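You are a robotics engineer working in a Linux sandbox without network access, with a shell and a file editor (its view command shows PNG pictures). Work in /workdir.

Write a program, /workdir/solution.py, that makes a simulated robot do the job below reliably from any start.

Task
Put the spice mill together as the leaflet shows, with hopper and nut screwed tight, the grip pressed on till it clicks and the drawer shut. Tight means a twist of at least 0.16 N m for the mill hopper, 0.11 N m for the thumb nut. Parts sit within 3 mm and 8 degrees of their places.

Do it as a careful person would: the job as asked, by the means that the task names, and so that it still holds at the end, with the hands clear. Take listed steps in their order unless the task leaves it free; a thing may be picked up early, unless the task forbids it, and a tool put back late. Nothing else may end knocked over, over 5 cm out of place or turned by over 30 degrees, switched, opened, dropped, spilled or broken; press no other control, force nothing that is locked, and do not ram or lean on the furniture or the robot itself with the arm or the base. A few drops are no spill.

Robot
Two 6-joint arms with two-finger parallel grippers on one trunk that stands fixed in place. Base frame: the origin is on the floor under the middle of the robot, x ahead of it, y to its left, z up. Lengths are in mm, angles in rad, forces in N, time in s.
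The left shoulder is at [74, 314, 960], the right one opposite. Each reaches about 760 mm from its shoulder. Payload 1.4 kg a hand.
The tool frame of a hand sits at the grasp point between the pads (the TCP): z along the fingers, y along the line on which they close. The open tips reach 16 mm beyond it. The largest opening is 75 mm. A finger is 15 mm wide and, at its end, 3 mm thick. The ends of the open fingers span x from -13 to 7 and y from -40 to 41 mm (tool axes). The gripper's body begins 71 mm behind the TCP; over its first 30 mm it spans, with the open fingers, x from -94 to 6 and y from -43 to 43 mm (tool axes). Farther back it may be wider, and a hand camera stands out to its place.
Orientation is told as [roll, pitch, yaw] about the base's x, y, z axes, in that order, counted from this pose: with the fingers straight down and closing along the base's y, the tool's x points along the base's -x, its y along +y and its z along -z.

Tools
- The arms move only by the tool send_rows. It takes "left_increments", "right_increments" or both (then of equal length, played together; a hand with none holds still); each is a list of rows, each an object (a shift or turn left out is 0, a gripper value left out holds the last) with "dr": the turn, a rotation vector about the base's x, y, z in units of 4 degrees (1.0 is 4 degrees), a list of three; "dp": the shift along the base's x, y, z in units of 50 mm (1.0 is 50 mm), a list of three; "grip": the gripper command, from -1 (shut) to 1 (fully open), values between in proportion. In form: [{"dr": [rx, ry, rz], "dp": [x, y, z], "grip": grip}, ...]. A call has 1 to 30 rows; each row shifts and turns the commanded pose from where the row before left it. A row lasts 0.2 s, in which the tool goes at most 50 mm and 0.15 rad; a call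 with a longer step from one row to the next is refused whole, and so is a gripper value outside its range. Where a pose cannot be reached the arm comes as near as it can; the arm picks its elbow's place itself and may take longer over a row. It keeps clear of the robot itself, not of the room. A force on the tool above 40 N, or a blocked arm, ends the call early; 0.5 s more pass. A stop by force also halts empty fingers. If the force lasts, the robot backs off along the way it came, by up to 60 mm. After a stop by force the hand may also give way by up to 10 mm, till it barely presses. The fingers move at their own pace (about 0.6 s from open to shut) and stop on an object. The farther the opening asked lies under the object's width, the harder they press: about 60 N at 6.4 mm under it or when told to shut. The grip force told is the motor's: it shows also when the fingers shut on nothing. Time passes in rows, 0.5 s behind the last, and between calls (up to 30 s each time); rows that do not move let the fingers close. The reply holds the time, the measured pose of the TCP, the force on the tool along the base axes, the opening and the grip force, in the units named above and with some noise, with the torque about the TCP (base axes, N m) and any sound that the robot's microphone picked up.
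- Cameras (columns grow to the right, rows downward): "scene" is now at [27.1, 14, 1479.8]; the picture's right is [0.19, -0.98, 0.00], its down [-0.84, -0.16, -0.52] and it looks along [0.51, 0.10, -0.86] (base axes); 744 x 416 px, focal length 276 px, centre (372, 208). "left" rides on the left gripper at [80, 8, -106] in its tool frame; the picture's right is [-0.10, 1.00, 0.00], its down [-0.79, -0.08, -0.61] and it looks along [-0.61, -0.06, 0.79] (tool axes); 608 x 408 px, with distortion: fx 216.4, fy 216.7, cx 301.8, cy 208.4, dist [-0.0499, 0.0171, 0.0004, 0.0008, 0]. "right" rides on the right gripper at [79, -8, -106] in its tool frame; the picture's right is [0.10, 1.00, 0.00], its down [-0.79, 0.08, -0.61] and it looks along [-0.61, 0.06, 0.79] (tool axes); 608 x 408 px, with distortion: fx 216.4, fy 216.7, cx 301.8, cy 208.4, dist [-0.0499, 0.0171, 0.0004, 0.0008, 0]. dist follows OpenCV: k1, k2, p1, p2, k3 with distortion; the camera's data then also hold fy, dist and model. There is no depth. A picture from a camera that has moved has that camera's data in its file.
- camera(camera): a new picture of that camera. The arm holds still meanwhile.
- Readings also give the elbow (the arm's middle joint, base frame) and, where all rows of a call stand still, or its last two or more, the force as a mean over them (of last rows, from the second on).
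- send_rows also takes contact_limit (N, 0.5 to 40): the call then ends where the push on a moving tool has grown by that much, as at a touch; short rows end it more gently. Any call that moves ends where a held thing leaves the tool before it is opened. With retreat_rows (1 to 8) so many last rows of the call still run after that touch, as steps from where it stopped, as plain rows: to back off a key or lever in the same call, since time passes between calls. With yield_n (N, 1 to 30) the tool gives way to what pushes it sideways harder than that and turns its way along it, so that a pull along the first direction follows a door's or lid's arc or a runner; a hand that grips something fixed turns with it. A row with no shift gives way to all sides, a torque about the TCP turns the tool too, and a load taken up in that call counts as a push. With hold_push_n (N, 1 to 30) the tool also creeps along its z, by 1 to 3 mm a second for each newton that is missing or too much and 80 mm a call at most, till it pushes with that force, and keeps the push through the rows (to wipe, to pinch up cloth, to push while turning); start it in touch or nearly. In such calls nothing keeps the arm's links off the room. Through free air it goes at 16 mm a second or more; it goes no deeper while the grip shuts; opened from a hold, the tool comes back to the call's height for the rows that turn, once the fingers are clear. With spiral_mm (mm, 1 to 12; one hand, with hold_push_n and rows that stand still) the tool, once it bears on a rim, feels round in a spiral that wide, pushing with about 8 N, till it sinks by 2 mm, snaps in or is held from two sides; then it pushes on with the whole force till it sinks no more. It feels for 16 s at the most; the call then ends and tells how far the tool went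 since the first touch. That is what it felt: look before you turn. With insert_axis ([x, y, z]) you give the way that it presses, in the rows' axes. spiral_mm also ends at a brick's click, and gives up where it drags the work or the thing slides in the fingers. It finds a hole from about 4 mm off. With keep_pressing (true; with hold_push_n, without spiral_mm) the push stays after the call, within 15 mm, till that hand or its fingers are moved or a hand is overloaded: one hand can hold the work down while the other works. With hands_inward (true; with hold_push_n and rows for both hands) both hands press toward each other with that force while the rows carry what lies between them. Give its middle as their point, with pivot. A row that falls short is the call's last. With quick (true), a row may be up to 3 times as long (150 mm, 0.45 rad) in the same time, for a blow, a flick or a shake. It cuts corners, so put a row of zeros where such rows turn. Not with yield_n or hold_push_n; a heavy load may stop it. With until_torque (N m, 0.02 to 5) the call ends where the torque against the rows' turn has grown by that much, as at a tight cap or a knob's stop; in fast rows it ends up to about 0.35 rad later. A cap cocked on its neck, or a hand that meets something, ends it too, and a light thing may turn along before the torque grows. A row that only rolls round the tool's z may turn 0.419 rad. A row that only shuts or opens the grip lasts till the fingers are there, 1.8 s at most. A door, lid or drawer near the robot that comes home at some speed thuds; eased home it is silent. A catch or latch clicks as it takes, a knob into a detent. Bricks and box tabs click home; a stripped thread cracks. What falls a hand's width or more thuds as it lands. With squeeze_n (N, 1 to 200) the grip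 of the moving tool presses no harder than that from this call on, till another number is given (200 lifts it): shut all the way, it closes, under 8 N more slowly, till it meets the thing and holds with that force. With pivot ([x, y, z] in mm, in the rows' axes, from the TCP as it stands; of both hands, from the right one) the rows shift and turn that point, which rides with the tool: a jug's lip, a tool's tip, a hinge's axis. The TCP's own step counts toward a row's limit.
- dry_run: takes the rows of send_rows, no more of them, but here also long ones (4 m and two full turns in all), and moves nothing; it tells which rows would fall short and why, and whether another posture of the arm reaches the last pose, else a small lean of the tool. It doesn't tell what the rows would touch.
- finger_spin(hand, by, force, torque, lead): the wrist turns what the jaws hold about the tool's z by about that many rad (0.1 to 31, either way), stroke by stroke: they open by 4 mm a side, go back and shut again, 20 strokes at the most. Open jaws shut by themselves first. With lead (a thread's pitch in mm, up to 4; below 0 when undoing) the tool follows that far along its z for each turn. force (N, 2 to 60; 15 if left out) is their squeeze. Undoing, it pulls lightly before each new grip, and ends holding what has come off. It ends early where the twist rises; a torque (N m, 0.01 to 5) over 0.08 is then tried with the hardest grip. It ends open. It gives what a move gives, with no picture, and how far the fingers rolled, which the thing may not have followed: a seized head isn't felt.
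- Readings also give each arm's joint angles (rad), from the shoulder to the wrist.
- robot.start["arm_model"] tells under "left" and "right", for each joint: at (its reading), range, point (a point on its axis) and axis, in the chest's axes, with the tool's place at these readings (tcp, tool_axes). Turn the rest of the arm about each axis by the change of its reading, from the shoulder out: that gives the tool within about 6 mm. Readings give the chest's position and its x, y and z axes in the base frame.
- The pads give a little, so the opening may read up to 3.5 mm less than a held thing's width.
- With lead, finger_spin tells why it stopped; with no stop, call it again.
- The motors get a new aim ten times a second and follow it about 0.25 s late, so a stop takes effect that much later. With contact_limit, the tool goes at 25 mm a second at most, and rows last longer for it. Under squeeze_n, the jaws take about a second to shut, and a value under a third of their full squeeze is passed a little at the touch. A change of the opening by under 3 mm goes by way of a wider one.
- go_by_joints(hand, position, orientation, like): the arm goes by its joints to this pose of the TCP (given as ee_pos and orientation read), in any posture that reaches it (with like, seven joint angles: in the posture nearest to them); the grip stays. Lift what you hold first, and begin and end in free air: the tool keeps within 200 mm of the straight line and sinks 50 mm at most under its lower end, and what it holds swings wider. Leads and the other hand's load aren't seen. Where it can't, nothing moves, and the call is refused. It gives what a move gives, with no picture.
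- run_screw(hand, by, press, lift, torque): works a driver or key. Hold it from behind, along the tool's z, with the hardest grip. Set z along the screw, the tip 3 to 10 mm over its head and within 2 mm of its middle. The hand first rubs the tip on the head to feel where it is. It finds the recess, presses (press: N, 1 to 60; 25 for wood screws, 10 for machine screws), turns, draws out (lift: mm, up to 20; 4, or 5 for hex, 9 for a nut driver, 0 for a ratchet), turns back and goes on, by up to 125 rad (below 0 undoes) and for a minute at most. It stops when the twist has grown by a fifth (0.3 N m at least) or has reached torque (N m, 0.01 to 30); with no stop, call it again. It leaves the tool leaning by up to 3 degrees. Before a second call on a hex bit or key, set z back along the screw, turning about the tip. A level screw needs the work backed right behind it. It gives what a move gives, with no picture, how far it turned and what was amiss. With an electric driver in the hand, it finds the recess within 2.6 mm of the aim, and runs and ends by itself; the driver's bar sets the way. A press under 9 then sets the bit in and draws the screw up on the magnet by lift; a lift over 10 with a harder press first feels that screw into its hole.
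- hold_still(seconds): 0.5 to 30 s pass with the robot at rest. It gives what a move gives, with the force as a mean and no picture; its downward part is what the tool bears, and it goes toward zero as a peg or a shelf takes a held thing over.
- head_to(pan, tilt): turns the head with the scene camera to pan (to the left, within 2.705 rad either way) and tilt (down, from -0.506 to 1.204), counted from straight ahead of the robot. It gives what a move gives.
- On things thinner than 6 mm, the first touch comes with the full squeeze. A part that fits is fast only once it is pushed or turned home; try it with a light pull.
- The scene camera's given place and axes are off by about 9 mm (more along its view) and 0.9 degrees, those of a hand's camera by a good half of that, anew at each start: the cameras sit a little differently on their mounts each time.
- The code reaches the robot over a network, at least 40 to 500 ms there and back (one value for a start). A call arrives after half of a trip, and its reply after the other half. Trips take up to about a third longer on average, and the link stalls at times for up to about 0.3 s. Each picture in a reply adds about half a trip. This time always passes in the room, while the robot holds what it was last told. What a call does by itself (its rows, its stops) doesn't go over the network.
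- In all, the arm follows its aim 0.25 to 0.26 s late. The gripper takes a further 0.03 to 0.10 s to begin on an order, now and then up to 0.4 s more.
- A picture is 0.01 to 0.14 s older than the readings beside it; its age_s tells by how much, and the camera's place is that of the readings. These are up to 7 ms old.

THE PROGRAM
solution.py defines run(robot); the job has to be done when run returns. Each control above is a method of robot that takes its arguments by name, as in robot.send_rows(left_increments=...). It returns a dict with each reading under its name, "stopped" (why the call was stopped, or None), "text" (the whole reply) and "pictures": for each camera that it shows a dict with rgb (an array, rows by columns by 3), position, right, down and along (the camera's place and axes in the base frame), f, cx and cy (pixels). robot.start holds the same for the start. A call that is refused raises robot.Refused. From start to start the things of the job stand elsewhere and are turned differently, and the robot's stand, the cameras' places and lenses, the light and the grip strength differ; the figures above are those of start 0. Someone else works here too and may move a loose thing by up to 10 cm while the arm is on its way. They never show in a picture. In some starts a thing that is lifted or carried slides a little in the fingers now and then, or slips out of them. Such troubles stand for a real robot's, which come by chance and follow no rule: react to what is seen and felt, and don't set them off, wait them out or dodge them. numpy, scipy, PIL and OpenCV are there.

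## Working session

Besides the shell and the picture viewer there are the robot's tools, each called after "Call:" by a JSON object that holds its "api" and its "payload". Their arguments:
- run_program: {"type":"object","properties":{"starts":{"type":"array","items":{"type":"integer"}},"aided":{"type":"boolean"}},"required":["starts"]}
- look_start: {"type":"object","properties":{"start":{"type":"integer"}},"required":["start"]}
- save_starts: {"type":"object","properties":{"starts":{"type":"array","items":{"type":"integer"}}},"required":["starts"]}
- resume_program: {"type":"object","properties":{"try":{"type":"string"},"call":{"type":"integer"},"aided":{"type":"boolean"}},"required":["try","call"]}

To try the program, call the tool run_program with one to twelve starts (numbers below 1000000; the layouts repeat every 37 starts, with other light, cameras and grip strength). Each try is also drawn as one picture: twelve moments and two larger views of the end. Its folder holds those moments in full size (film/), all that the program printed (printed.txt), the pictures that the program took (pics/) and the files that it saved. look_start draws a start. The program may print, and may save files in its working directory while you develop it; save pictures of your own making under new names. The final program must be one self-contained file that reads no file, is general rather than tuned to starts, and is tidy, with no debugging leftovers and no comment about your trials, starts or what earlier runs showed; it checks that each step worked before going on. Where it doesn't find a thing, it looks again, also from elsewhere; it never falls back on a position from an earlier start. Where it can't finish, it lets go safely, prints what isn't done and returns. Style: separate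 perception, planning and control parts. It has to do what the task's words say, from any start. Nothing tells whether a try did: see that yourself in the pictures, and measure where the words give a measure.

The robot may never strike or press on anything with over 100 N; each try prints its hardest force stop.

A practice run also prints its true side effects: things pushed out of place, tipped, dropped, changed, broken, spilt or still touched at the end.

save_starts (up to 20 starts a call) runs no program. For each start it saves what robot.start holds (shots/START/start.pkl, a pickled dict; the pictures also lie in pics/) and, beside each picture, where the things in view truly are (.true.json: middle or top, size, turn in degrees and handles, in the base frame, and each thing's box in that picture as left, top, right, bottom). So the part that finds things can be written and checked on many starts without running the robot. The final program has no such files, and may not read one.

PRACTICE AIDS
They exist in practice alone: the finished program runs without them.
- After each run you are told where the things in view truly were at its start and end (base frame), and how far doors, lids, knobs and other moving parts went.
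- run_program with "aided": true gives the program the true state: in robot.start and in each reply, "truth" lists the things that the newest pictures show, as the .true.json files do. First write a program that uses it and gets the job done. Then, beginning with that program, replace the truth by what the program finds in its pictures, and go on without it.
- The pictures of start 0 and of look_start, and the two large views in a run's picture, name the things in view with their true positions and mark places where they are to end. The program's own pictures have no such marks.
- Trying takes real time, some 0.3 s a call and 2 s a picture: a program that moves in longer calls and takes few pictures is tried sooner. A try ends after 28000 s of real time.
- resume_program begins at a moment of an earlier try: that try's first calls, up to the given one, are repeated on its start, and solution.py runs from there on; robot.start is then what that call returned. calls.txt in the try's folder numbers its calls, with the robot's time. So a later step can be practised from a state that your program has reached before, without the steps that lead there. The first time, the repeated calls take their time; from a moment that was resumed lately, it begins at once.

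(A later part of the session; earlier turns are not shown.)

```bash
cd /workdir; cat src/p3_perception.py
```

```text
# ======================================================================================
# Perception
# ======================================================================================

# Each material's colour relative to the board: log brightness, redness and blueness,
# then the spread of these three.
PALETTE = {
    CREAM: (-0.05, 0.00, 0.00, 0.20, 0.025, 0.030),
    SLATE: (-0.33, -0.015, 0.03, 0.20, 0.025, 0.030),
    BLACK: (-1.55, -0.01, 0.06, 0.36, 0.040, 0.055),
    REDWOOD: (-1.15, 0.50, -0.25, 0.33, 0.070, 0.075),
    BEECH: (-0.70, 0.22, -0.34, 0.33, 0.050, 0.085),
    BRASS: (-1.05, 0.26, -1.00, 0.45, 0.085, 0.300),
    RED: (-1.10, 0.95, -0.07, 0.30, 0.190, 0.060),
    IRON: (-1.00, 0.01, -0.015, 0.28, 0.028, 0.038),
    STEEL: (-0.55, 0.02, -0.01, 0.20, 0.032, 0.038),
}


def colour_features(rgb, white):
    logs = np.log(rgb / white + 0.03)
    return np.stack([logs.mean(-1), logs[..., 0] - logs[..., 1], logs[..., 2] - logs[..., 1]], -1)


def camera_frame(picture):
    axes = np.array([picture["right"], picture["down"], picture["along"]], float).T
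    return pose(picture["position"], Rotation.from_matrix(axes).as_matrix())


class View:
    """A picture, the pose it was taken from, and the parts of the robot that stand in it."""

    def __init__(self, picture):
        self.rgb = np.asarray(picture["rgb"], np.float32)
        self.given = self.frame = camera_frame(picture)
        self.focal = np.array([picture["f"], picture.get("fy", picture["f"])])
        self.centre = np.array([picture["cx"], picture["cy"]])
        self.lens = np.array(picture.get("dist", np.zeros(5)), float)
        self.own_hand, self.balls = [], np.zeros((0, 4))
        self.white = self.likeness = self.plain = None

    def seen_from(self, frame):
        other = copy.copy(self)
        other.frame = frame
        return other

    def project(self, points):
        """Pixels of points in the camera's frame."""
        x, y = np.moveaxis(points[..., :2] / np.maximum(points[..., 2:], 1e-3), -1, 0)
        k1, k2, p1, p2, _ = self.lens
        r = x * x + y * y
        gain = 1 + r * (k1 + k2 * r)
        return self.centre + self.focal * np.stack([x * gain + 2 * p1 * x * y + p2 * (r + 2 * x * x),
                                                    y * gain + 2 * p2 * x * y + p1 * (r + 2 * y * y)], -1)

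    def rays(self, pixels):
        matrix = np.array([[self.focal[0], 0, self.centre[0]], [0, self.focal[1], self.centre[1]], Z])
        flat = cv2.undistortPoints(pixels.reshape(-1, 1, 2).astype(float), matrix, self.lens)[:, 0]
        return unit(np.c_[flat, np.ones(len(flat))])

    def inside(self, pixels, border=3):
        return ((pixels > border) & (pixels < np.array(self.rgb.shape[1::-1]) - 1 - border)).all(-1)

    def cast(self, things, rays):
        back = inv(self.frame)
        return cast([(shape, back @ frame) for shape, frame in things] + self.own_hand, rays)

    def open_to(self, points, others):
        """Which points, in the camera's frame, are in the picture with nothing before them."""
        seen = self.inside(self.project(points))
        rays, ranges = unit(points[seen]), norm(points[seen], axis=-1)
        clear = self.cast(others, rays)[0] > ranges
        for *centre, radius in self.balls:
            along = rays @ centre
            clear &= (np.dot(centre, centre) - along ** 2 > radius ** 2) | (along < 0) | (along > ranges)
        seen[seen] = clear
        return seen

    def free_for(self, shape, points, others):
        """Which points are open to view and not before something of this shape's colours."""
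        flat = points.reshape(-1, 3)
        behind = np.isin(self.cast(others, unit(flat))[2], shape.materials)
        return (self.open_to(flat, others) & ~behind).reshape(points.shape[:-1])

    @staticmethod
    def sample(image, pixels, method=cv2.INTER_LINEAR):
        grid = pixels.astype(np.float32).reshape(len(pixels), -1, 2)
        values = cv2.remap(image, grid, None, method, borderMode=cv2.BORDER_REPLICATE)
        return values.reshape(pixels.shape[:-1] + image.shape[2:])

    def balance(self, board, usual=None):
        """Takes the board as white, and rates every pixel's likeness to each material."""
        grid = np.mgrid[-160:161:10, -310:311:10, 0:1].reshape(3, -1).T
        points = apply(inv(self.frame) @ board, grid)
        pixels = self.project(points[self.open_to(points, [])])
        self.white = usual
        if len(pixels) > 150 or usual is None:
            colours = self.sample(self.rgb, pixels) if len(pixels) else self.rgb.reshape(-1, 3)
            ranked = colours[np.argsort(colours.sum(1))]
            self.white = np.median(ranked[len(ranked) * 6 // 10:], axis=0)
        features = colour_features(cv2.GaussianBlur(self.rgb, (0, 0), 0.6), self.white)
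        odds = np.full((len(PALETTE) + 1,) + features.shape[:2], 0.3, np.float32)
        for material, row in PALETTE.items():
            mean, spread = np.float32(row).reshape(2, 3)
            odds[material] = (1 + (((features - mean) / spread) ** 2).sum(-1) / 5) ** -4 / spread.prod()
        self.likeness = like = odds / odds.max(0)
        like[BLACK], like[IRON] = np.maximum(like[[BLACK, IRON]], 0.45 * like[[IRON, BLACK]])
        like[BRASS] = np.maximum(like[BRASS], 0.35 * like[BEECH])
        self.plain = like[[CREAM, SLATE, STEEL]].max(0)


def spread(shift, turn, axes=np.eye(3), lever=(0, 0, 0)):
    """Covariance of a step: shifts and turns along these axes, the turns about a point that
    lies `lever` short of the thing's middle."""
    mixing = np.kron(np.eye(2), axes)
    mixing[:3, 3:] = np.cross(axes.T, lever).T
    return mixing * np.r_[shift * np.ones(3), turn * np.ones(3)] ** 2 @ mixing.T


def outline(view, shape, frame, others):
    """Visible edge points of a thing: places in the camera's frame, pixels, normals in the
    picture, and the materials on both sides."""
    relative = inv(view.frame) @ frame
    pixel = norm(apply(relative, shape.middle)) / view.focal[0]
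    spacing = max(2.5 * pixel, shape.radius / 25)
    edges = [edge for solid in shape.solids for edge in solid.edges(inv(relative)[:3, 3], spacing)]
    points = apply(relative, np.vstack([edge[0] for edge in edges]))
    tangents = np.vstack([edge[1] for edge in edges]) @ relative[:3, :3].T
    things = [(shape, frame)] + others
    seen = view.open_to(points - 0.4 * unit(points), things)
    points, pixels = points[seen], view.project(points[seen])
    if not len(points):
        return points, pixels, pixels, np.zeros((2, 0), int)
    normals = unit(view.project(points + 0.1 * tangents[seen]) - pixels)[:, ::-1] * [1, -1]
    sides = view.cast(things, view.rays(np.vstack([pixels - 0.8 * normals, pixels + 0.8 * normals])))
    depth, facing, material, owner = (side.reshape(2, len(points), -1).squeeze(-1) if side.ndim == 1
                                      else side.reshape(2, -1, 3) for side in sides)
    depth = np.minimum(depth, 1e6)
    real = ((material[0] != material[1]) | ((facing[0] * facing[1]).sum(1) < 0.8)
            | (abs(depth[0] - depth[1]) > 4 + 3 * pixel)) & (owner == 0).any(0)
    real &= ~((owner > 0) & (depth < norm(points, axis=1) + 1)).any(0)
    real &= (owner[0] == owner[1]) | (material[0] != material[1])
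    return points[real], pixels[real], normals[real], material[:, real]


def edge_peaks(view, pixels, normals, materials, reach):
    """Along each normal: where the picture has edges, and how well each suits the materials."""
    steps = np.arange(-reach - 3, reach + 3.01, 0.5)
    line = pixels[:, None] + steps[:, None] * normals[:, None]
    aside = normals[:, None, ::-1] * [1, -1]
    profile = sum(view.sample(view.rgb, line + k * aside, cv2.INTER_CUBIC) for k in (-1, 0, 1)) / 3
    profile = ndimage.gaussian_filter1d(profile, 1.0, axis=1)
    slope = norm(profile[:, 2:] - profile[:, :-2], axis=2) / np.sqrt(3)
    before, here, after = slope[:, 3:-5], slope[:, 4:-4], slope[:, 5:-3]
    strength = (here / (0.04 * profile[:, 5:-5].mean(2) + 2.5)) ** 2
    weight = np.where((here > before) & (here >= after), strength / (1 + strength), 0)
    weight *= np.minimum(1, 2 * here / (here.max(1, keepdims=True) + 1e-6))
    width, height = np.array(view.rgb.shape[1::-1]) - 1
    columns, rows = np.moveaxis(np.clip(line.round().astype(int), 0, [width, height]), -1, 0)
    for material, part in zip(materials, (np.s_[:, 1:-9], np.s_[:, 9:-1])):
        like = view.likeness[material[:, None], rows, columns][part]
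        weight *= np.where(material[:, None] == UNKNOWN, 1, 0.3 + 0.7 * like)
    finer = 0.25 * (before - after) / np.minimum(before - 2 * here + after, -1e-6)
    return steps[5:-5] + np.clip(finer, -0.5, 0.5), weight


@dataclass
class Fit:
    """A thing's pose; `support` is the share of its edges that the pictures bear out."""
    frame: np.ndarray
    support: float = 0.0
    information: np.ndarray = None
    score: float = 0.0
    floor: float = None
    play: float = 0.0


def refine(sights, frame, covariance, widths=(3, 2, 1.3, 0.9, 0.8), floor=None):
    """Draws a pose onto the edges in the pictures.  `sights` are (view, shape, other things);
    the pose keeps to its prior covariance and, if given, stays standing on the floor height."""
    start, prior, body = frame, np.linalg.inv(covariance + 1e-9 * np.eye(6)), sights[0][1]
    support, information = 0.0, np.zeros((6, 6))
    for width in widths:
        middle, found = apply(frame, body.middle), []
        for view, shape, others in sights:
            points, pixels, normals, materials = outline(view, shape, frame, others)
            if len(points):
                slope = np.stack([((view.project(points + 0.01 * axis) - pixels) * normals).sum(1)
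                                  for axis in view.frame[:3, :3]], 1) / 0.01
                found.append((np.c_[slope, np.cross(apply(view.frame, points) - middle, slope)],
                              *edge_peaks(view, pixels, normals, materials, int(2.5 * width + 1.5))))
        if sum(len(rows) for rows, _, _ in found) < 8:
            return Fit(frame, 0.0, np.zeros((6, 6)))
        rows, offsets, weights = (np.vstack(column) for column in zip(*found))
        held, pull = prior.copy(), -prior @ step_between(start, frame, apply(start, body.middle))
        if floor is not None:
            held[2, 2] += 0.5
            pull[2] += 0.5 * (floor - apply(frame, body.corners)[:, 2].min())
        step = np.zeros(6)
        for _ in range(6):
            near = weights * np.exp(-0.5 * ((offsets - (rows @ step)[:, None]) / width) ** 2)
            total = near.sum(1) + 1e-9
            trust = total / (total + 0.12)
            weighted = rows.T * trust / (3 * width ** 2)
            information = weighted @ rows
            step = np.linalg.solve(information + held, weighted @ ((near * offsets).sum(1) / total) + pull)
        frame, support = stepped(frame, step, middle), trust.mean()
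    return Fit(frame, support, information)


class Window:
    """A small upright picture cut out around a point, to be matched with drawings of a thing."""
    HALF, SLIDE = 20, 13

    def __init__(self, view, shape, point, others, slide=SLIDE):
        self.view, self.shape, self.slide = view, shape, slide
        self.point = apply(inv(view.frame), point)
        self.cell = shape.radius / (self.HALF - 3)
        axes = rot(swing(Z, unit(self.point)))
        down, right = np.mgrid[-self.HALF - slide:self.HALF + slide + 1,
                               -self.HALF - slide:self.HALF + slide + 1] * self.cell
        self.grid = self.point + right[..., None] * axes[:, 0] + down[..., None] * axes[:, 1]
        pixels = view.project(self.grid)
        self.like = {m: view.sample(view.likeness[m], pixels) for m in shape.materials}
        self.clear = view.free_for(shape, self.grid, others).astype(np.float32)
        foreign = 1 - view.sample(view.plain, pixels)
        self.any = np.max([*self.like.values(), 0.5 * foreign], axis=0) * self.clear

    def match(self, frame):
        """Overlap of the thing's drawing with its colours, and the pose slid to the best one."""
        size, inner = 2 * self.HALF + 1, slice(self.slide, self.slide + 2 * self.HALF + 1)
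        drawn = cast([(self.shape, inv(self.view.frame) @ frame)],
                     unit(self.grid[inner, inner].reshape(-1, 3)))[2].reshape(size, size)
        body = (drawn > 0).astype(np.float32)
        band = cv2.dilate(body, np.ones((7, 7), np.uint8)) - body

        def summed(image, mask):
            return cv2.matchTemplate(image, mask.astype(np.float32), cv2.TM_CCORR)

        inside = sum(summed(like * self.clear, drawn == m) for m, like in self.like.items())
        area = 0.8 * summed(self.clear, body) + 0.2 * body.sum()
        overlap = inside / (area + summed(self.any, band) + 1)
        row, column = np.unravel_index(overlap.argmax(), overlap.shape)
        ray = unit(self.view.frame[:3, :3] @ self.grid[row + self.HALF, column + self.HALF])
        return overlap[row, column], ray


def rated(fit, view, shape, others):
    """The fit with its score, in which edges and colours count alike."""
    window = Window(view, shape, apply(fit.frame, shape.middle), others, 1)
    fit.score = np.sqrt(fit.support * max(window.match(fit.frame)[0], 0))
    return fit


def standing(shape, rotation, eye, ray, floor):
    """The pose with this rotation that stands on the floor and has its middle on the ray."""
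    height = floor + ((shape.middle - shape.corners) @ rotation[2]).max()
    return pose(eye + ray * (height - eye[2]) / min(ray[2], -0.05) - rotation @ shape.middle, rotation)


def board_edge(board, point):
    """How far a point lies outside the board's nearest edge, and that edge's outward direction."""
    local = apply(inv(board), point)[:2]
    beyond = abs(local) - BOARD.high[:2]
    axis = beyond.argmax()
    return beyond[axis], board[:3, axis] * np.sign(local[axis])


def ways_to_lie(part, board, point):
    """Rotations in which a part may lie here: with the floor, the play in its tilt, and odds."""
    beyond, outward = board_edge(board, point)
    yaws = np.arange(24) * np.pi / 12
    upright = [np.eye(3)] if part.is_round else list(about(2, yaws))
    floor = BOARD_TOP if beyond < 0 else TABLE_TOP
    ways = [(rotation, floor, 0.004, 1.0) for rotation in upright]
    for roll in part.rolls:
        headings = yaws[:1] if part.is_round and roll == np.pi else yaws[::2]
        ways += [(about(2, yaw) @ about(0, roll), floor, 0.04, 0.9) for yaw in headings]
    if -8 < beyond < part.shape.radius:
        tilts = (0.2, 0.45, 0.75) + part.rolls[:part.is_round] if part is not drawer else (0.18,)
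        ways += [(rot(tilt * np.cross(Z, outward)) @ rotation, TABLE_TOP, 0.12, 0.96)
                 for tilt in tilts for rotation in upright]
        ways += [(rotation, TABLE_TOP + BOARD_TOP - floor, 0.004, 0.98) for rotation in upright]
    return ways


def blobs(view, shape, region, others, count):
    """Places in a region (frame, lowest and highest x and y) where the thing's main colour
    gathers in about the thing's size."""
    frame, low, high = region
    cell, height = max(3.0, shape.radius / 8), shape.middle[2] - 3
    grid = np.mgrid[low[0]:high[0]:cell, low[1]:high[1]:cell, height:height + 1][..., 0]
    grid = apply(frame, np.moveaxis(grid, 0, -1))
    points = apply(inv(view.frame), grid)
    clear, pixels = view.free_for(shape, points, others), view.project(points)
    like = view.sample(view.likeness[shape.colour], pixels) * clear
    size = 0.4 * np.prod(shape.high - shape.low) ** (1 / 3) / cell
    gathered = ndimage.gaussian_filter(like, size) - ndimage.gaussian_filter(like, 2.5 * size)
    peaks = (gathered == ndimage.maximum_filter(gathered, int(2 * size) + 1)) & clear
    peaks &= gathered > max(0.03, 0.2 * gathered.max())
    return grid[peaks][np.argsort(-gathered[peaks])[:count]]


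def detect(view, shape, ways, region, others, count=5):
    """Searches a region for a thing; `ways(point)` says how it may lie there."""
    eye, guesses = view.frame[:3, 3], []
    for point in blobs(view, shape, region, others, count):
        window, ray, here = Window(view, shape, point, others), unit(point - eye), []
        for rotation, floor, play, odds in ways(point):
            value, slid = window.match(standing(shape, rotation, eye, ray, floor))
            here.append((value * odds, standing(shape, rotation, eye, slid, floor), floor, play, odds))
        here.sort(key=lambda guess: -guess[0])
        guesses += here[:5] + [guess for guess in here[5:] if guess[4] == 1][:1]
    best = Fit(None)
    for value, frame, floor, play, odds in guesses:
        if value > 0.72 * max(guess[0] for guess in guesses):
            fit = refine([(view, shape, others)], frame, spread(6, (play, play, 0.2)), floor=floor)
            fit.score, fit.floor, fit.play = odds * rated(fit, view, shape, others).score, floor, play
            best = max(best, fit, key=lambda each: each.score)
    return best


def track(view, shape, frame, covariance, others, slide=Window.SLIDE):
    """Finds a thing whose pose is known to within a wide covariance."""
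    middle, eye = apply(frame, shape.middle), view.frame[:3, 3]
    window = Window(view, shape, middle, others, slide)
    turns = np.linalg.cholesky(covariance[3:, 3:] + 1e-12 * np.eye(3)).T
    ray = unit(middle - eye)
    steps = [np.r_[ray * np.sqrt(ray @ covariance[:3, :3] @ ray), 0, 0, 0]]
    steps += [np.r_[0, 0, 0, turn] for turn in turns if norm(turn) > 0.03]
    guesses = []
    for step in [np.zeros(6)] + [size * step for step in steps for size in (-1.3, 1.3)]:
        guess = stepped(frame, step, middle)
        value, slid = window.match(guess)
        guesses.append((value, shifted(guess, (slid - ray) * norm(middle + step[:3] - eye))))
    guesses.sort(key=lambda guess: -guess[0])
    fits = [refine([(view, shape, others)], guess, covariance, (4, 3, 3, 2, 1.3, 0.9, 0.8))
            for _, guess in guesses[:3]]
    return max((rated(fit, view, shape, others) for fit in fits), key=lambda fit: fit.score)


def find_fingers(views, gaps, mount):
    """The pose of the fingers in the camera's frame, from pictures with several openings."""
    cuff = [(Shape(box((-110, 20), (-80, 80), (-90, -41), BLACK)), np.eye(4))]
    sights = [(view.seen_from(mount), fingers(gap), cuff) for view, gap in zip(views, gaps)]
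    for view, _, _ in sights:
        view.own_hand = []
    fit = refine(sights, np.eye(4), spread((4, 5, 6), 0.004), (7, 6, 5, 4, 3, 2, 1.5, 1, 0.8))
    return Sighting(sights[0][0], sights[0][1], fit)


class Sighting:
    """A fit as the camera has it, with the weight that it deserves in the calibration."""

    def __init__(self, view, shape, fit, wobble=(0.7, 0.002)):
        self.given, self.middle, self.support = view.given, shape.middle, fit.support
        self.seen = inv(view.frame) @ fit.frame
        axes = np.kron(np.eye(2), view.frame[:3, :3])
        sharp = axes.T @ fit.information @ axes
        blur = spread(*wobble, lever=apply(self.seen, shape.middle))
        values, vectors = np.linalg.eigh(sharp @ np.linalg.inv(np.eye(6) + blur @ sharp))
        self.root = np.sqrt(np.maximum(values, 0))[:, None] * vectors.T

    def misfit(self, expected):
        return self.root @ step_between(expected, self.seen, apply(self.seen, self.middle))


class Calibration:
    """Finds joint errors, camera mounts and the places of case and board that best explain
    all sightings of them."""
    MOUNT, HEAD, PLACE = [4, 5, 6] + [0.005] * 3, [7] * 3 + [0.012] * 3, [30, 30, 0.05]

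    def __init__(self, arms, case, board):
        self.arms, self.first = arms, {"case": case, "board": board}
        self.places, self.head = dict(self.first), np.eye(4)
        self.sightings = []
        self.scale = np.concatenate([Kinematics.SPREAD, self.MOUNT] * 2 + [self.HEAD] + [self.PLACE] * 2)
        self.values = np.zeros(len(self.scale))

    def add(self, camera, thing, sighting):
        self.sightings.append((camera, thing, sighting))

    def adopt(self, values):
        blocks = iter(np.split(values * self.scale, np.cumsum([10, 6, 10, 6, 6, 3])))
        for arm in self.arms.values():
            arm.errors, step = next(blocks), next(blocks)
            arm.mount = stepped(arm.given_mount, step, arm.given_mount[:3, 3])
        self.head = stepped(np.eye(4), next(blocks), np.zeros(3))
        for (thing, frame), (x, y, yaw) in zip(self.first.items(), blocks):
            self.places[thing] = shifted(frame, [x, y, 0]) @ spun(yaw)

    def camera(self, name, given):
        """Where a camera truly is."""
        if name not in self.arms:
            return given @ self.head
        arm = self.arms[name]
        return arm.true_pose(given @ inv(arm.given_mount)) @ arm.mount

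    def misfits(self, values):
        self.adopt(values)
        return np.concatenate([values] + [
            sighting.misfit(inv(self.arms[camera].mount) if thing == "fingers"
                            else inv(self.camera(camera, sighting.given)) @ self.places[thing])
            for camera, thing, sighting in self.sightings])

    def solve(self, rounds=3):
        """Gauss-Newton steps in which sightings that disagree with the rest count for less."""
        count = len(self.values)
        for index in range(rounds):
            misfits = self.misfits(self.values)
            slopes = np.array([self.misfits(self.values + 1e-4 * nudge) - misfits
                               for nudge in np.eye(count)]).T / 1e-4
            step, weights = np.zeros(count), np.ones(len(misfits))
            for _ in range(6):
                step = np.linalg.lstsq(slopes * weights[:, None], -misfits * weights, rcond=None)[0]
                left = ((misfits + slopes @ step)[count:].reshape(-1, 6) ** 2).sum(1)
                weights[count:] = np.repeat((1 + left / 15) ** -0.5, 6)
            self.values = self.values + step
        return norm(self.misfits(self.values)[count:].reshape(-1, 6), axis=1)


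def find_board(view):
    """The board is the bright rectangle of known size on the table."""
    cell = 4.0
    grid = np.moveaxis(np.mgrid[40:900:cell, -750:850:cell, BOARD_TOP:BOARD_TOP + 1][..., 0], 0, -1)
    bright = np.log(view.sample(view.rgb.mean(2), view.project(apply(inv(view.frame), grid))) + 10)
    slopes = np.array(np.gradient(ndimage.gaussian_filter(bright, 1.5)))
    slopes /= norm(slopes, axis=0) + 0.01
    offsets = np.moveaxis(np.mgrid[-100:101, -100:101, 0:1][..., 0], 0, -1) * cell
    best = (-np.inf, None)
    for yaw in np.radians(np.arange(-30, 31, 1.5)):
        inside = (abs(offsets @ about(2, yaw))[..., :2] < BOARD.high[:2]).all(-1).astype(float)
        votes = sum(cv2.filter2D(slope, -1, kernel, borderType=cv2.BORDER_CONSTANT)
                    for slope, kernel in zip(slopes, np.gradient(inside)))
        if votes.max() > best[0]:
            best = (votes.max(), pose(grid.reshape(-1, 3)[votes.argmax()], about(2, yaw)))
    view.balance(best[1])
    return refine([(view, BOARD, [])], best[1], spread(10, 0.015), (4, 3, 2, 1.3, 0.9))


def find_table(view, board):
    """The lowest and highest x and y of the table top around the board, in the board's frame."""
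    reach = np.arange(0, 260, 4.0)
    limits = np.zeros((2, 2))
    for axis, (end, sign) in itertools.product((0, 1), enumerate((-1, 1))):
        along, across = np.eye(3)[axis] * sign, np.eye(3)[1 - axis] * BOARD.high[1 - axis]
        strips = ((BOARD.high[axis] + reach)[:, None, None] * along
                  + np.linspace(-1, 1, 40)[:, None] * across + (TABLE_TOP - BOARD_TOP) * Z)
        pixels = view.project(apply(inv(view.frame) @ board, strips))
        grey = view.sample(np.maximum(view.plain, view.likeness[IRON]), pixels).mean(1)
        limits[end, axis] = sign * (BOARD.high[axis] - 24 + reach[np.argmin(np.r_[grey[:-1] > 0.35, 0])])
    return limits[0], np.minimum(limits[1], [LEAFLET.low[0] + 40, np.inf])


def levelled(frame, height=BOARD_TOP):
    return pose([*frame[:2, 3], height], about(2, heading(frame[:3, 0])))
```

```bash
cd /workdir; cat build.py; echo ------; cat dev/collect.py; echo ------; cat dev/t_cal.py; echo ------; cat dev/t_scene.py; echo -----; cat dev/data.py; cat dev/par.sh
```

```text
import glob,sys,re
def text(final=False,upto=99):
    out=''
    for f in sorted(glob.glob('/workdir/src/p[0-9]_*.py')):
        if int(f.split('/')[-1][1])<=upto: out+=open(f).read()
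    if final: out=''.join(l for l in out.splitlines(True) if not l.rstrip().endswith('#dev'))
    return out
if __name__=='__main__':
    open('/workdir/dev/lib.py','w').write(text())
    if len(sys.argv)>1: open('/workdir/solution.py','w').write(text(sys.argv[1]=='final'))
------
import sys; sys.path.insert(0,'/workdir/dev')
from lib import *
import kin
def survey(K,case,truth,h,count=5):
    mid=apply(case,CASE.middle);rad=heading(mid-K.base)
    d,az,el,side,roll=[g.ravel() for g in np.meshgrid((230,290,350),np.arange(-1.2,1.3,0.3),(0.6,0.85,1.1),(-0.3,0,0.3),(-0.2,0,0.2))]
    az=az+rad
    eye=mid+d[:,None]*np.c_[-np.cos(az)*np.cos(el),-np.sin(az)*np.cos(el),np.sin(el)]
    F=tool(np.zeros(3),az+side,np.pi/2-el-0.25,roll);F[:,:3,3]=eye-F[:,:3,:3]@K.mount[:3,3]
    q=K.inverse(F);ok=(K.slack(q)>0.12)
    B,r=K.balls(np.nan_to_num(q),75)
    ok&=((B[...,2]-r).min(1)>915)&((B[...,0]+r-0.25*(B[...,2]-740)).max(1)<mid[0]+155-35)&((B[:,:52,0]-r[:52]).min(1)>120)
    F,q=F[ok],q[ok];J=[]
    for e in np.eye(7)*1e-4:
        G=K.forward(q+K.deviation(q,e));M=G@np.linalg.inv(F)
        J.append(np.c_[apply(M,mid[None])[:,0]-mid,Rotation.from_matrix(M[:,:3,:3]).as_rotvec()/0.005]/1e-4)
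    J=np.stack(J,-1)*K.SPREAD;C=np.zeros((len(J),6,3));C[:,0,0]=C[:,1,1]=10;C[:,5,2]=4;J=np.concatenate([J,C],-1)
    H=J.swapaxes(1,2)@J;A=np.eye(10);out=[]
    for k in range(count):
        i=np.argmax(np.linalg.slogdet(A+H)[1]) if k else np.argmin(norm(np.c_[(d-290)/200,az-rad,el-0.85,side,roll][ok],axis=1))
        A=A+H[i];out.append(i)
    rest=out[1:];rest.sort(key=lambda i:q[i,5])
    print(h,len(F),np.degrees(np.sqrt(np.diag(np.linalg.inv(A)))[:7]*K.SPREAD).round(2))
    return F[[out[0]]+rest]
def run(robot):
    D=kin.Dev(robot)
    for h,s in(('left',1),('right',-1)): D.go(h,kin.tool([220,500*s,1010]))
    D.snap('scene','scene')
    t=D.truth['spice mill case'];case=pose(np.r_[t['centre'][:2],752],about(2,np.radians(t['yaw'])))
    for h,s in(('left',1),('right',-1)):
        K=Kinematics(kin.BASE[h],inv(kin.pread(robot.start,h))@pose(robot.start['pictures'][h]['position'],np.array([robot.start['pictures'][h][k] for k in('right','down','along')]).T))
        for F,g in zip(survey(K,case,D.truth,h),(75,50,25,8,75)):
            D.grip(h,g);D.go(h,F,z=960);D.snap(h,'case')
        for n,t in list(D.truth.items()):
            c=np.array(t['centre'])
            if n in('pastry board','mill leaflet','spice mill case') or 'size' not in t or (c[1]>case[1,3])!=(s>0) or abs(c[1])>650: continue
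            rad=heading(c-K.base)
            for p,up in itertools.product((0.55,0.7,0.85),(90,120,150,180)):
                M=kin.tool(c+[0,0,up],rad,p)
                if kin.ok(h,M) and kin.clear(h,M,D.truth,m=40) and kin.clear(h,shifted(M,[0,0,-30]),D.truth,m=10):
                    D.go(h,M,z=950);D.snap(h,n);break
        D.go(h,kin.tool([220,500*s,1010]),z=960)
------
from data import *
import kin,sys
from m_fing import mount
def robot_balls(K,read,view,skip=None):
    B=[]
    for h in K:
        if h==skip: continue
        q=K[h].inverse(K[h].true_pose(kin.pread(read,h)));c,r=K[h].balls(q,75);B.append(np.c_[apply(inv(view.frame),c),r+15])
    return np.vstack(B)
def mkview(C,d,white={}):
    v=View(d['pic']);h=d['cam'];v.frame=C.camera(h,v.given)
    if h!='scene': v.own_hand=[(hand_shape(round(d['read'][h+'_finger_gap'])),inv(C.arms[h].mount))]
    v.balls=robot_balls(C.arms,d['read'],v,h);v.balance(C.places['board'],white.get(h));white[h]=v.white
    return v
def calibrate(run,verbose=True):
    S=snaps(run);d=S[0];v=View(d['pic']);t=time.time();b=find_board(v);board=levelled(b.frame)
    K={h:Kinematics(kin.BASE[h],mount(h)) for h in('left','right')}
    C=Calibration(K,board,board);C.add('scene','board',Sighting(v,BOARD,b,(0.3,0.0005)));C.solve(2);board=C.places['board'];v=mkview(C,d)
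    ways=lambda p:[(R,BOARD_TOP,0.004,1) for R in about(2,np.arange(24)*np.pi/12)]
    T=d['truth']['spice mill case']
    C.table=find_table(v,board);c=detect(v,CASE,ways,(board,*C.table),[(LEAFLET,board)],2);C.first['case']=levelled(c.frame);C.add('scene','case',Sighting(v,CASE,c,(0.3,0.0005)));C.solve(1)
    sc=[];V=[]
    for h in K:
        D=[d for d in S if d['cam']==h and d['tag']=='case'];W=[]
        for k,d in enumerate(D):
            v=mkview(C,d);f=track(v,CASE,C.places['case'],spread(18,0.06) if k<3 else spread(8,0.04),[],16);sc.append(f.score);W.append(v)
            C.add(h,'case',Sighting(v,CASE,f));C.solve(1);V.append((h,v))
        f=find_fingers(W,[round(d[ 'read'][h+'_finger_gap'],1) for d in D],K[h].given_mount);C.add(h,'fingers',f);sc.append(f.support)
    r=C.solve(2);bs=[]
    for h,v in V:
        v.frame=C.camera(h,v.given);f=refine([(v,BOARD,[(CASE,C.places['case'])])],C.places['board'],spread(2,0.004),(3,2,1.3,0.9));bs.append(f.support)
        C.add(h,'board',Sighting(v,BOARD,f))
    r2=C.solve(2);cs=C.places['case']
    if verbose:
        print(run,'%.1fs'%(time.time()-t),'score',np.array(sc),'board',np.array(bs));print('  res',r2.round(1))
        print('  case err',(apply(cs,CASE.middle)-T['centre'])[:2],wrap(np.degrees(heading(cs[:3,0]))-T['yaw'],360).round(2),'board rel',apply(inv(C.places['board']),apply(cs,CASE.middle)),np.degrees(heading(C.places['board'][:3,0])).round(2),'head',C.head[:3,3],np.degrees(rotvec(C.head)))
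        for h in K: print('  ',h,np.degrees(K[h].errors),K[h].mount[:3,3]-K[h].given_mount[:3,3],np.degrees(rotvec(K[h].mount@inv(K[h].given_mount))))
    return C
if __name__=='__main__':
    for run in RUNS[int(sys.argv[1])::2]:
        C=calibrate(run);pickle.dump(C,open(f'cal_{run}.pkl','wb'))
------
from t_pal import *
ims=[]
def rep(f,C,d,n):
    p=NAMES[n];T=d['truth'][n]
    if f.frame is None: return ' %s NONE!!!'%p.name[:3]
    e=apply(f.frame,p.shape.middle)-apply(truth_frame(C,d,n),p.shape.middle);t=np.degrees(np.arccos(f.frame[2,2]))
    y='' if p.is_round else ' y%.0f'%wrap(np.degrees(heading(f.frame[:3,0]))-T['yaw'],360)
    return ' %s %.2f %.0f'%(p.name[:3],f.score,norm(e[:2]))+y+(' t%.0f/%.0f'%(t,T['tilt']) if T['tilt'] or t>3 else '')+('!!!' if norm(e[:2])>7 or abs(t-T['tilt'])>7 else '')
for run in RUNS[int(sys.argv[1])::2]:
    if len(sys.argv)>2: C=calibrate(run,False);pickle.dump(C,open(f'cal_{run}.pkl','wb'))
    C=pickle.load(open(f'cal_{run}.pkl','rb'));S=snaps(run)
    d=S[0];v=mkview(C,d);t=time.time();board=C.places['board'];cs=C.places['case'];C.table=find_table(v,board);s=run[9:]
    fixed=[(LEAFLET,board),(CASE,cs),(BLOCK,board@BLOCK_ON_BOARD)];W={spindle:board@BLOCK_ON_BOARD@pose(6*Z)}
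    for p in(drawer,hopper,cover,crank,collar,nut,grip,ring):
        f=detect(v,p.shape,lambda x:ways_to_lie(p,board,x),(board,*C.table),fixed+[(q.shape,F) for q,F in W.items()])
        s+=rep(f,C,d,[n for n in NAMES if NAMES[n] is p][0])
        if f.frame is not None: W[p]=f.frame
    print(s,'%.1fs'%(time.time()-t));s='   hand';t=time.time()
    for d in S:
        if d['tag'] not in NAMES or d['tag']=='burr spindle': continue
        p=NAMES[d['tag']];v=mkview(C,d);c=apply(inv(board),apply(W[p],p.shape.middle))[:2]
        f=detect(v,p.shape,lambda x:ways_to_lie(p,board,x),(board,np.maximum(c-130,C.table[0]),np.minimum(c+130,C.table[1])),fixed+[(q.shape,F) for q,F in W.items() if q is not p],3)
        r=rep(f,C,d,d['tag']);s+=r
        if f.frame is not None and ('!' in r or ' t' in r[4:]): ims.append(label(draw(v,[(p.shape,f.frame)],230),run[9:]+r))
    print(s,'%.1fs'%(time.time()-t))
tile(ims,8,'../v/s%s.png'%sys.argv[1])
-----
from lib import *
import pickle,glob,os,time
from sv import load,tile
np.set_printoptions(precision=2,suppress=True,linewidth=170)
RUNS=sorted(os.path.basename(p) for p in glob.glob('/workdir/runs/025_start*'))
NAMES={'spice drawer':drawer,'ring burr':ring,'burr spindle':spindle,'mill hopper':hopper,'hopper cover':cover,'thrust collar':collar,'mill crank':crank,'thumb nut':nut,'crank grip':grip}
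def snaps(run): return [load(run,i) for i in range(len(glob.glob(f'/workdir/runs/{run}/snap_*.pkl')))]
def draw(view,things,size=None,crop=True,pad=10,gamma=0.7):
    U=[outline(view,s,f,[])[1] for s,f in things];A=np.vstack(U+[np.zeros((0,2))])
    if crop and len(A): lo=np.maximum(A.min(0)-pad,0).astype(int);hi=(A.max(0)+pad).astype(int)
    else: lo=np.zeros(2,int);hi=np.array(view.rgb.shape[1::-1])
    im=view.rgb[lo[1]:hi[1],lo[0]:hi[0],::-1];sc=size/max(im.shape[:2]) if size else 1
    im=(255*(im/255)**gamma).astype(np.uint8);im=cv2.resize(im,None,fx=sc,fy=sc,interpolation=cv2.INTER_CUBIC if sc>1 else cv2.INTER_AREA)
    for u in (A-lo+0.5)*sc-0.5: cv2.circle(im,tuple((u*16).astype(int)),12,(0,255,0),-1,cv2.LINE_AA,4)
    return im[::-1,::-1].copy() if view.lens.any() else im
def label(im,t):
    cv2.putText(im,t,(2,12),0,0.42,(0,0,0),3);cv2.putText(im,t,(2,12),0,0.42,(0,255,255),1);return im
cd /workdir; python3 build.py; cd dev; export OMP_NUM_THREADS=1 OPENBLAS_NUM_THREADS=1
f=$1; shift
python3 $f 0 "$@" > o1.txt 2>&1 &
python3 $f 1 "$@" > o2.txt 2>&1
wait; cat o1.txt o2.txt
```

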